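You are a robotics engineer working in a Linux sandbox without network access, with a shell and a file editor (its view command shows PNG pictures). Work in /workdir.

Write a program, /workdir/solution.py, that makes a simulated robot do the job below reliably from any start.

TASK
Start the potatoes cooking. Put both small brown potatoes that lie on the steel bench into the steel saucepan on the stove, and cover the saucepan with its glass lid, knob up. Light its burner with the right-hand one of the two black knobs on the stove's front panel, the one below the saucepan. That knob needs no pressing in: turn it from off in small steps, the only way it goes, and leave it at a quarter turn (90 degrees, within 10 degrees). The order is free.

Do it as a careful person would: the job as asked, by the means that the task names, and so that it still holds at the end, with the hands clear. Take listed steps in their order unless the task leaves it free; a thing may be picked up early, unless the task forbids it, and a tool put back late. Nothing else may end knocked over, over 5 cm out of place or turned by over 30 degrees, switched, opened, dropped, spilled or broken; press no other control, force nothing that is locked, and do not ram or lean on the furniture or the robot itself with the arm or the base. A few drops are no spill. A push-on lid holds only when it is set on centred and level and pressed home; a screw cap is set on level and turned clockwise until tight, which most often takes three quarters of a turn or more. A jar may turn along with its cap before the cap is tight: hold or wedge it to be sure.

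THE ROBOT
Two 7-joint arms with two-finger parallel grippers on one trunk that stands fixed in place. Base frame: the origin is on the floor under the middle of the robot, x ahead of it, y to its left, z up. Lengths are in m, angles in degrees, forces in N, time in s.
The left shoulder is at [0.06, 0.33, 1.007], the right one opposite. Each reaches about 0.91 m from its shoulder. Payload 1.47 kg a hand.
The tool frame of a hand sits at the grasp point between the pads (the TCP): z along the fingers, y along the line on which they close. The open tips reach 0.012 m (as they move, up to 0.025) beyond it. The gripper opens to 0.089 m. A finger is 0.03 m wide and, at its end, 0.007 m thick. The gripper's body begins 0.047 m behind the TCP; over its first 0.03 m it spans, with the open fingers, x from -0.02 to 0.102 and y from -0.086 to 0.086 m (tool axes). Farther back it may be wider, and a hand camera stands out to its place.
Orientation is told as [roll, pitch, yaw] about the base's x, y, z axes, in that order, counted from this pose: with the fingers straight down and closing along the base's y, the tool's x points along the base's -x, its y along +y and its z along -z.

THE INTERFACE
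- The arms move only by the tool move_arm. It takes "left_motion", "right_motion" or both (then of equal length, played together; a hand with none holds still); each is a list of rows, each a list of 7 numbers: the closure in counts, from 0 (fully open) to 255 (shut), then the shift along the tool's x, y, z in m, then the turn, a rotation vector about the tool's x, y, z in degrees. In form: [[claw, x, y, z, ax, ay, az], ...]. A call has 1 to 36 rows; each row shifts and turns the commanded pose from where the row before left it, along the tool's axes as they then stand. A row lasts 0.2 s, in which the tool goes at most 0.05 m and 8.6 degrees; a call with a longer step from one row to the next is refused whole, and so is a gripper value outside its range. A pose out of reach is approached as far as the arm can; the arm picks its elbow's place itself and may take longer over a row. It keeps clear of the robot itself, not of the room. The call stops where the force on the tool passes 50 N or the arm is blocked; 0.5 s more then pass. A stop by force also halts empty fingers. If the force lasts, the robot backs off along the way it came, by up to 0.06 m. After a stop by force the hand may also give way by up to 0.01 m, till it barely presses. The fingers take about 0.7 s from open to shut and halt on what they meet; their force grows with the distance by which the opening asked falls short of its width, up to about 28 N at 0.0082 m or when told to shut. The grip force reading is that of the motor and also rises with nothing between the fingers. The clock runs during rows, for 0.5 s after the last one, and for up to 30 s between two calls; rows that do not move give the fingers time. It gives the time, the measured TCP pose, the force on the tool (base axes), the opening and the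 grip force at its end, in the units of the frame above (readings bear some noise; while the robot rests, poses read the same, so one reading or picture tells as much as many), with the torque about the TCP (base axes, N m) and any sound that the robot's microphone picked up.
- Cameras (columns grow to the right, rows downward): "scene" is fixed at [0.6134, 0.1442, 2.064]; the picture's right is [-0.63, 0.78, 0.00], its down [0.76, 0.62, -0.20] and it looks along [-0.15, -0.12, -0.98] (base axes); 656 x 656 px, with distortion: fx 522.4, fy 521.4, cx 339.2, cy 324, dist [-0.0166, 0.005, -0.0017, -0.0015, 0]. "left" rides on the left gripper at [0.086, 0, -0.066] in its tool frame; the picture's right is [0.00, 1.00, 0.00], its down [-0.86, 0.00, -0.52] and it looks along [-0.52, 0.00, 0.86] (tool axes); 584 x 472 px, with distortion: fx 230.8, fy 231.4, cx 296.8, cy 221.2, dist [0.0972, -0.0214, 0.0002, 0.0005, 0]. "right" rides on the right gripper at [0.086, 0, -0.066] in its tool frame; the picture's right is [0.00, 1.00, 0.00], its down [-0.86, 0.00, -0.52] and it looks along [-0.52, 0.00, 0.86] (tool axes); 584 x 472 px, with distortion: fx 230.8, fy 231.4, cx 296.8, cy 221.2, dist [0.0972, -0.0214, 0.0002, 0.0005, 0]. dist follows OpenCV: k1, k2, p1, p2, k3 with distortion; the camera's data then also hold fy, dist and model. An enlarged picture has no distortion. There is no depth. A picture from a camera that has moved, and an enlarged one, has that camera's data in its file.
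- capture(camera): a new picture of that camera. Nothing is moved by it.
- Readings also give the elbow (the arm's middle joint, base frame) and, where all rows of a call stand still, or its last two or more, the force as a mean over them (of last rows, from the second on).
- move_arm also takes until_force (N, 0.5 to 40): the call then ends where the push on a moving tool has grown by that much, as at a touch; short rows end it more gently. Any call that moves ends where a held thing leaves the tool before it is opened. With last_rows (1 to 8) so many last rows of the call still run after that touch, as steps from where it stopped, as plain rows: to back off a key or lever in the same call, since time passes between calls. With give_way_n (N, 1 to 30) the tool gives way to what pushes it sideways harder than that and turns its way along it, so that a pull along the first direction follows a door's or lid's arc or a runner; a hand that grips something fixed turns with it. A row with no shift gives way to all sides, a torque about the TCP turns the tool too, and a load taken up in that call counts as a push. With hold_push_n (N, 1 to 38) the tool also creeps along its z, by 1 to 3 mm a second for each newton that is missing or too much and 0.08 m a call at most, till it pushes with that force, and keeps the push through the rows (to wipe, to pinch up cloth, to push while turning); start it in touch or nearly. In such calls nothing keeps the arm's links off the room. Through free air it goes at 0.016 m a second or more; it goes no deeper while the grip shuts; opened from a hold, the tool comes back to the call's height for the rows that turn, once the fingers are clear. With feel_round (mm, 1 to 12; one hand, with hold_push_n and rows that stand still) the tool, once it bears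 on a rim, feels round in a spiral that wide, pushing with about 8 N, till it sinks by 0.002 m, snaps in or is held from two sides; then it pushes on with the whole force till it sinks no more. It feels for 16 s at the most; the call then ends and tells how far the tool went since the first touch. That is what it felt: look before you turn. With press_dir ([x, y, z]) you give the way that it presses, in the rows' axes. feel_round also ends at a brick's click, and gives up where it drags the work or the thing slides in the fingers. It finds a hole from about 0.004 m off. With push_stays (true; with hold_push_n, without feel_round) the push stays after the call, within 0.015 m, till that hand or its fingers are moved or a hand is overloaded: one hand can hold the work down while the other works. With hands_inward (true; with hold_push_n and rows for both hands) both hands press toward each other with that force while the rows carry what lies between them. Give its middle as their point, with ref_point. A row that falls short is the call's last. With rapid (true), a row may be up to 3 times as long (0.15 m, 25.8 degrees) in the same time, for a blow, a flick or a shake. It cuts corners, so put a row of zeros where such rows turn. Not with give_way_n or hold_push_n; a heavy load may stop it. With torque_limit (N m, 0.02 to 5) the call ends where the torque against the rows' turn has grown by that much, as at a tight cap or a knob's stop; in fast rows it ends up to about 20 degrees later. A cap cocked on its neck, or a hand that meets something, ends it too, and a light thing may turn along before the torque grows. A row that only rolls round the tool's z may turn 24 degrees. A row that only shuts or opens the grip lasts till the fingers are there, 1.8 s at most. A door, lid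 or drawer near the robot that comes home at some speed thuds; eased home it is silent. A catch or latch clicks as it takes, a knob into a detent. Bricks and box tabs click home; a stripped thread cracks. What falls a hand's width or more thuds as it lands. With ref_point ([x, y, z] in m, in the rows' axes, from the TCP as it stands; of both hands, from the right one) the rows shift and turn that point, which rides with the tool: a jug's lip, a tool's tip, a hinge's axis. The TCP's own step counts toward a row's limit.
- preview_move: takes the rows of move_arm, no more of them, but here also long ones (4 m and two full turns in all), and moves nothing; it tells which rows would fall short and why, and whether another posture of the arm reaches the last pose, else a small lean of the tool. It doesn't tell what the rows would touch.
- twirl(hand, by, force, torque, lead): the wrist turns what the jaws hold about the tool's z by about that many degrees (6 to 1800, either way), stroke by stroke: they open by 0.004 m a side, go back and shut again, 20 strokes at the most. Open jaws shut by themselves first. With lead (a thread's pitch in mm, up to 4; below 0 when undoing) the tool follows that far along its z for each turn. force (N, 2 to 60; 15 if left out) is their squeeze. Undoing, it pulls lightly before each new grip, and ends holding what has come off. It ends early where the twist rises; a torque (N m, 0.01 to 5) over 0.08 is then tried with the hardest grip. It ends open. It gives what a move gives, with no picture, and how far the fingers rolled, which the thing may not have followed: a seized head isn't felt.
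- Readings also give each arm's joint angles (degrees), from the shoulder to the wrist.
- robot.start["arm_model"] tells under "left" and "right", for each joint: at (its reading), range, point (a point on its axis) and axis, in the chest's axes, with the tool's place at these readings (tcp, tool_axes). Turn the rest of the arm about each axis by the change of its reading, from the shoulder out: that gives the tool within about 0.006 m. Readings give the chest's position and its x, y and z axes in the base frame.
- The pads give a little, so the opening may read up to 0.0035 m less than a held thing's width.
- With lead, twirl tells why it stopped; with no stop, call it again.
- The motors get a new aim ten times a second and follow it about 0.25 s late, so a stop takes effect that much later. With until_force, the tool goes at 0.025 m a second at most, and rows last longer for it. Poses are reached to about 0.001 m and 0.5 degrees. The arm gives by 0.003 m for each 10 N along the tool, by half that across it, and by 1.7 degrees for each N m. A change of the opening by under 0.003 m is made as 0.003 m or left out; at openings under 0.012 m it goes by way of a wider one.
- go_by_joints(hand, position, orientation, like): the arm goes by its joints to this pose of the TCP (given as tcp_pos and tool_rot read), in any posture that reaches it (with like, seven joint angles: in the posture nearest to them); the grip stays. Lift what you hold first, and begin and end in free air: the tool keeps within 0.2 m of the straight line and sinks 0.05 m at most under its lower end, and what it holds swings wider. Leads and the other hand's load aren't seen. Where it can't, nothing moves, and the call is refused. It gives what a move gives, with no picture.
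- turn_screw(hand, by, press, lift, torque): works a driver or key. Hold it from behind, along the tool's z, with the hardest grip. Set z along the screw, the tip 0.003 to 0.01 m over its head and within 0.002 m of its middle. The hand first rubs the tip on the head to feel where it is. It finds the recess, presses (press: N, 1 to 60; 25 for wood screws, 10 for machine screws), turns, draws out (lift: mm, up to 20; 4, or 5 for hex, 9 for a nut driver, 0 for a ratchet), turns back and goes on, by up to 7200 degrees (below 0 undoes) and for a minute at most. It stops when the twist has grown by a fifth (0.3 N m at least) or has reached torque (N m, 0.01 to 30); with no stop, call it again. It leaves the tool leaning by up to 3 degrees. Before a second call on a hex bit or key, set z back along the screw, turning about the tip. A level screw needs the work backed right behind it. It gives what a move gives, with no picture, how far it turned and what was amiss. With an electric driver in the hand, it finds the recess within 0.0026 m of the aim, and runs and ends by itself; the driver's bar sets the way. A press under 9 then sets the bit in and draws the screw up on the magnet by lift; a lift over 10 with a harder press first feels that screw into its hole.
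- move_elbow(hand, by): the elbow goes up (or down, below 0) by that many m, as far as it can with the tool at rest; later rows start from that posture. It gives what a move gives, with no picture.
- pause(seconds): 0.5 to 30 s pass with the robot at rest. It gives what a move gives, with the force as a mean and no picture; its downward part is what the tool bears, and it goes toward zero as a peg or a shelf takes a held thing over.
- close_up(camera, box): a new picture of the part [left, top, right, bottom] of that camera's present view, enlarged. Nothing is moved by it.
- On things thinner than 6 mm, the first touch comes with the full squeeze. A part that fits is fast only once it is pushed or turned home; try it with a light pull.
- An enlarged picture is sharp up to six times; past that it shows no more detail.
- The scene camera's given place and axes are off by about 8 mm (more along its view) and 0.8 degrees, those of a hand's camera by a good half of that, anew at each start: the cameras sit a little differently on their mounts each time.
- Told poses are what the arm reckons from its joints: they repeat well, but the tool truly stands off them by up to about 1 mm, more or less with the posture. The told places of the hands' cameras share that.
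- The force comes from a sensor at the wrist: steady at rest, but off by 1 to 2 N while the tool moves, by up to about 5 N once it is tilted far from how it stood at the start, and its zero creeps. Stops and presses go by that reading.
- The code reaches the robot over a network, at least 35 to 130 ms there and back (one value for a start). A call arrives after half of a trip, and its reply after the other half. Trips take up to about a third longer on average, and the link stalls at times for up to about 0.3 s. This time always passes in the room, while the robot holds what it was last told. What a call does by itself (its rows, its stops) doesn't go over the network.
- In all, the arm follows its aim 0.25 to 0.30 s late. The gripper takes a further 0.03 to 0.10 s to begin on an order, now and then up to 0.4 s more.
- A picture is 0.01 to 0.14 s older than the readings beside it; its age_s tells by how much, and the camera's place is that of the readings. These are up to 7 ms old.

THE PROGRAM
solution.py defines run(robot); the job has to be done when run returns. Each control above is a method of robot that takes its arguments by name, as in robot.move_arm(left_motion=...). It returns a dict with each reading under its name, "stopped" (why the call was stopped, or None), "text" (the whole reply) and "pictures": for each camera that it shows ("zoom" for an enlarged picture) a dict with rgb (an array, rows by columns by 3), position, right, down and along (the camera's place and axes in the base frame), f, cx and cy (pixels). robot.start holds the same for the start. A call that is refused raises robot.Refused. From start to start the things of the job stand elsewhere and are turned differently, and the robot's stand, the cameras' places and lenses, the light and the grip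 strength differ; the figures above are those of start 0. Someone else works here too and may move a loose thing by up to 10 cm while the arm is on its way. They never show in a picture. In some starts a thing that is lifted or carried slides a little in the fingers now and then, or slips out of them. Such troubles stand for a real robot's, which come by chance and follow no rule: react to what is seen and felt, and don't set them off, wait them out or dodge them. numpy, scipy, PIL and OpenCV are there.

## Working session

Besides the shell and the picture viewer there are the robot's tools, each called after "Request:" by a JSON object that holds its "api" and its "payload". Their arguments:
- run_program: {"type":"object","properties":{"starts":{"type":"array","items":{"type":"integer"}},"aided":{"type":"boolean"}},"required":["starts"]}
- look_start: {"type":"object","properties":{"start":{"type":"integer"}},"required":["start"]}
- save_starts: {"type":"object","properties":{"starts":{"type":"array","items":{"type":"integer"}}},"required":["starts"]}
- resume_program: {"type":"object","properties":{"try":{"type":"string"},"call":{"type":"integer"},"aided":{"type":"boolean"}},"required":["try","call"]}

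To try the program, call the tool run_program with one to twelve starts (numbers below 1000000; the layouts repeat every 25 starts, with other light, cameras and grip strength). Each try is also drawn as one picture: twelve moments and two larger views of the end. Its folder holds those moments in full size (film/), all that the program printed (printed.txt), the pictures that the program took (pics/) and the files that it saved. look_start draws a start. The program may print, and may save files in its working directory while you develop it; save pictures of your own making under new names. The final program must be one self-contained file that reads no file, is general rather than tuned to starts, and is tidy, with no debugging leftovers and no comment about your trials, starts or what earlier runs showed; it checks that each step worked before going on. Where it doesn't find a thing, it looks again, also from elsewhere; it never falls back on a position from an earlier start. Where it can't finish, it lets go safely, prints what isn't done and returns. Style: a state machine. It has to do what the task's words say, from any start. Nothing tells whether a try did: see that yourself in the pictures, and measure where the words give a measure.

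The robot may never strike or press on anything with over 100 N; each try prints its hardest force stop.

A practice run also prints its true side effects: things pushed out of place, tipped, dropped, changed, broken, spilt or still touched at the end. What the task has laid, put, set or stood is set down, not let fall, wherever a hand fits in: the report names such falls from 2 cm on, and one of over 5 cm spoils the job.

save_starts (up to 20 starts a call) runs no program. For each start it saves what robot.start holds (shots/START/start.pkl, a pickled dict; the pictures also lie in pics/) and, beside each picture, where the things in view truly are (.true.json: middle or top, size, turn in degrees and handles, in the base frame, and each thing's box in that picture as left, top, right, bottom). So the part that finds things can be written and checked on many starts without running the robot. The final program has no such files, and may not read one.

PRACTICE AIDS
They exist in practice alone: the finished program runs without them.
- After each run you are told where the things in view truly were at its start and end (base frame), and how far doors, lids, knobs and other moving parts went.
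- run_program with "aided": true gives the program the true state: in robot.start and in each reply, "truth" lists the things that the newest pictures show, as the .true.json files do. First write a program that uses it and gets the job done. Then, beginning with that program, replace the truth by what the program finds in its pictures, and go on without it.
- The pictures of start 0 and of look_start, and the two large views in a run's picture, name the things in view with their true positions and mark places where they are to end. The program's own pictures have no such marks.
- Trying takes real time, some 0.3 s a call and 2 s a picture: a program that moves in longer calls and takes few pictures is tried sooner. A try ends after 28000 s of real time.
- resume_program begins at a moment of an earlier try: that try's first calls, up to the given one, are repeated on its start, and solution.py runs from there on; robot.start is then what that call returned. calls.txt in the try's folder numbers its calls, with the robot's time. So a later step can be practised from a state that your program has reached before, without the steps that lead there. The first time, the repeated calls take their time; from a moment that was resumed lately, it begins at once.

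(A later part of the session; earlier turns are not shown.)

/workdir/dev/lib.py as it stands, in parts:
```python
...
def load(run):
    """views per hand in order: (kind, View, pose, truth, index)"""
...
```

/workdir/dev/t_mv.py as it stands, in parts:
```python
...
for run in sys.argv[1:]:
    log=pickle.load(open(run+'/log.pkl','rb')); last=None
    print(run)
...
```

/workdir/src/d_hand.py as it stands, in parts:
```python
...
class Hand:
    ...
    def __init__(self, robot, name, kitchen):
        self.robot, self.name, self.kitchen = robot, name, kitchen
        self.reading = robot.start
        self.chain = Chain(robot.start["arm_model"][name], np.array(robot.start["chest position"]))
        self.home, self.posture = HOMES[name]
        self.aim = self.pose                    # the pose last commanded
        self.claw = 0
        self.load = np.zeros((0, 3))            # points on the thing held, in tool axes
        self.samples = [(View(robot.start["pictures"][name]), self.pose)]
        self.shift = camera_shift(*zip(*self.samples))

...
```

```bash
cd /workdir; cat > dev/pic.py <<'EOF'
# usage: pic.py run cam idx... -> montage of the pictures returned by these calls
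import sys,pickle,numpy as np,cv2,os
run,cam=sys.argv[1:3]; log=pickle.load(open(run+'/log.pkl','rb')); ims=[]; S=float(os.environ.get('S',1)); C=int(os.environ.get('C',3))
for i in sys.argv[3:]:
    P=log[int(i)][2].get('pictures') or {}
    p=P.get('zoom') or P.get(cam)
    if p is None: print(i,'no picture',list(P)); continue
    im=np.ascontiguousarray(p['rgb'][...,::-1]); k=472/im.shape[0]; im=cv2.resize(im,None,fx=k,fy=k); im=cv2.copyMakeBorder(im,0,0,0,max(0,584-im.shape[1]),0)[:472,:584].copy()
    cv2.putText(im,i,(5,20),0,0.7,(255,0,255),2); ims.append(im)
while len(ims)%C: ims.append(ims[0]*0)
M=np.vstack([np.hstack(ims[j:j+C]) for j in range(0,len(ims),C)])
cv2.imwrite('v/a.png',cv2.resize(M,None,fx=S,fy=S,interpolation=cv2.INTER_AREA))
EOF
sed -n 84,135p runs/009_start4/trace.txt | cut -c1-175; python3 dev/pic.py runs/009_start4 right 21 24 69 70 71 72 89 90 91 92
```

```text
[63] find_potato capture
      # seen [(array([ 0.4227, -0.3679]), -174, 0.58), (array([ 0.6007, -0.0183]), 126, 0.52)]
[64] find_potato mo r t136.9 p[0.45 -0.1493 1.141] r[-0.1 39.8 -160.2] q[57 -41 -23 137 -34 46 30] F[0.0 0.2 -0.3] T[-0.01 0.01 0.0] w0.0889 
[65] approach_potato mo r t145.5 p[0.5529 -0.0014 0.8582] r[0.5 39.9 158.5] q[50 24 -8 112 -56 40 108] F[-0.1 0.3 0.0] T[0.0 0.04 -0.01] w0.0889 
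[66] approach_potato capture
      # seen [(array([ 0.5991, -0.0212]), 117, 0.61)]
[67] take_potato mo r t146.6 p[0.5536 -0.0029 0.8582] r[0.4 39.9 158.6] q[50 24 -8 112 -56 40 108] F[-0.1 0.3 0.0] T[0.01 0.03 -0.01] w0.0889 
[68] take_potato mo r t149.7 p[0.5892 -0.0172 0.812] r[0.4 39.9 158.5] q[48 32 -11 108 -59 34 110] F[-0.2 0.4 0.2] T[0.01 0.04 -0.01] w0.0889 
[69] take_potato capture
      # seen [(array([ 0.5975, -0.0219]), 112, 0.59), (array([0.6357, 0.0459]), 163, 0.29)]
[70] take_potato mo r t151.2 p[0.5891 -0.017 0.8125] r[0.3 39.9 158.5] q[48 32 -11 108 -59 34 110] F[-0.2 0.5 0.2] T[0.0 0.03 -0.01] w0.0385 
[71] take_potato mo r t153.6 p[0.5691 -0.009 0.8412] r[0.3 39.9 158.5] q[49 27 -9 111 -57 38 108] F[-0.1 0.3 -0.2] T[0.01 0.06 -0.01] w0.0385 
[72] carry_potato mo r t157.4 p[0.5669 -0.0215 0.8998] r[-4.1 36.2 154.3] q[46 18 -8 114 -49 38 100] F[0.1 0.3 -0.1] T[0.0 0.05 -0.01] w0.0 STOP stopped in row 3 (right hand):
[73] make_safe mo r t159.3 p[0.5388 -0.012 0.9428] r[-4.1 36.2 154.4] q[48 12 -5 115 -46 44 98] F[0.1 0.4 -0.1] T[-0.02 0.04 -0.03] w0.0 
[74] count_potatoes mo r t162.1 p[0.7084 -0.1446 1.1219] r[0.4 49.9 -159.7] q[17 8 -1 106 11 17 -13] F[0.3 0.5 0.0] T[-0.03 0.05 -0.02] w0.0 
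[75] count_potatoes mo r t163.5 p[0.7085 -0.1452 1.1221] r[0.4 49.9 -159.8] q[17 8 -1 106 10 17 -13] F[0.0 0.4 -0.1] T[-0.03 0.02 -0.02] w0.0889 
[76] count_potatoes capture
[77] count_potatoes close_up
      # in pan []
[78] find_potato mo r t166.5 p[0.4497 -0.1499 1.1395] r[0.2 40.0 -159.9] q[19 -38 6 139 1 39 4] F[0.2 0.7 0.0] T[-0.08 0.03 -0.03] w0.0889 
[79] find_potato go r t168.1 p[0.4506 -0.1496 1.1402] r[0.2 40.1 -159.5] q[58 -42 -24 137 -35 46 30] F[0.3 0.4 0.1] T[-0.04 0.07 0.01] w0.0889 
[80] find_potato capture
      # seen [(array([ 0.6052, -0.0337]), 60, 0.61)]
[81] find_potato mo r t170.7 p[0.3804 -0.3599 1.1195] r[0.2 34.9 -179.8] q[38 -68 -24 147 -38 67 27] F[0.1 0.8 0.0] T[-0.07 0.05 -0.04] w0.0889 
[82] find_potato capture
      # seen [(array([ 0.6086, -0.032 ]), 59, 0.59), (array([ 0.4227, -0.3678]), -175, 0.58)]
[83] find_potato mo r t173.3 p[0.4504 -0.1498 1.1398] r[0.2 40.0 -160.1] q[58 -42 -23 137 -35 46 31] F[0.4 0.4 0.0] T[-0.05 0.07 0.01] w0.0889 
[84] approach_potato mo r t189.3 p[0.543 -0.0113 0.8384] r[0.4 60.0 160.5] q[45 27 4 117 -89 56 138] F[0.1 0.5 0.0] T[0.03 0.07 -0.06] w0.0889 
[85] approach_potato capture
      # seen [(array([ 0.6101, -0.038 ]), 54, 0.67)]
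[86] approach_potato mo r t195.3 p[0.5572 -0.0326 0.8592] r[-0.2 40.2 173.9] q[30 18 5 122 -75 27 106] F[0.1 0.3 0.2] T[-0.02 0.07 -0.02] w0.0889 
[87] approach_potato capture
      # seen [(array([ 0.607 , -0.0375]), 64, 0.67)]
[88] take_potato mo r t196.6 p[0.5542 -0.0318 0.8594] r[-0.2 40.2 173.9] q[30 18 5 122 -75 27 106] F[0.1 0.4 0.0] T[-0.02 0.05 -0.03] w0.0889 
[89] take_potato mo r t199.7 p[0.5929 -0.036 0.8135] r[-0.2 40.2 173.8] q[30 28 2 114 -82 24 111] F[0.0 0.4 0.2] T[-0.03 0.06 -0.03] w0.0889 
[90] take_potato capture
      # seen [(array([ 0.603 , -0.0359]), 56, 0.63), (array([0.6271, 0.0206]), 107, 0.25)]
[91] take_potato mo r t201.7 p[0.5898 -0.0346 0.816] r[-0.4 40.3 174.0] q[30 27 2 115 -82 24 111] F[-7.1 -1.8 6.4] T[0.16 0.04 0.08] w0.0381 
[92] take_potato mo r t203.7 p[0.5706 -0.034 0.844] r[-0.3 40.1 174.0] q[30 21 4 119 -77 26 107] F[0.2 0.4 0.2] T[-0.02 0.08 -0.02] w0.0 STOP stopped in row 5 (right hand): th
[93] make_safe mo r t205.6 p[0.5382 -0.0305 0.8852] r[-0.2 40.0 174.1] q[30 12 7 125 -70 29 102] F[0.4 0.4 -0.1] T[-0.02 0.07 -0.04] w0.0 
[94] find_potato mo r t208.4 p[0.4498 -0.1498 1.1397] r[-0.1 40.1 -160.1] q[44 -39 -13 138 -22 42 22] F[0.1 0.2 -0.2] T[-0.03 0.04 0.0] w0.0 
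[95] find_potato go r t209.6 p[0.4506 -0.1499 1.1404] r[-0.1 40.1 -160.1] q[58 -42 -24 137 -35 46 31] F[0.2 0.3 -0.3] T[-0.03 0.02 -0.01] w0.0 
[96] find_potato mo r t211.3 p[0.4507 -0.1501 1.1403] r[-0.1 40.1 -160.2] q[58 -42 -24 137 -35 46 31] F[0.2 0.2 -0.2] T[-0.03 0.04 0.01] w0.0889 
[97] find_potato capture
      # seen [(array([ 0.6075, -0.0321]), 85, 0.55)]
[98] find_potato mo r t213.9 p[0.3797 -0.3603 1.1192] r[-0.1 35.1 -179.9] q[38 -69 -25 147 -38 67 27] F[0.0 0.3 -0.2] T[-0.03 0.02 -0.02] w0.0889 
[99] find_potato capture
      # seen [(array([ 0.4229, -0.3685]), -177, 0.59), (array([ 0.6123, -0.031 ]), 83, 0.55)]
[100] find_potato mo r t216.5 p[0.45 -0.1502 1.14] r[0.3 40.0 -159.8] q[58 -42 -24 137 -35 46 31] F[0.3 0.0 0.1] T[-0.01 0.06 0.03] w0.0889 
[101] approach_potato mo r t229.3 p[0.5467 -0.0152 0.8492] r[0.2 49.9 164.9] q[47 22 -4 119 -81 40 125] F[0.0 0.1 0.0] T[0.04 0.06 0.0] w0.0889 
[102] approach_potato capture
      # seen [(array([ 0.6109, -0.0341]), 78, 0.62)]
70 no picture []
71 no picture []
72 no picture []
89 no picture []
91 no picture []
92 no picture []
```

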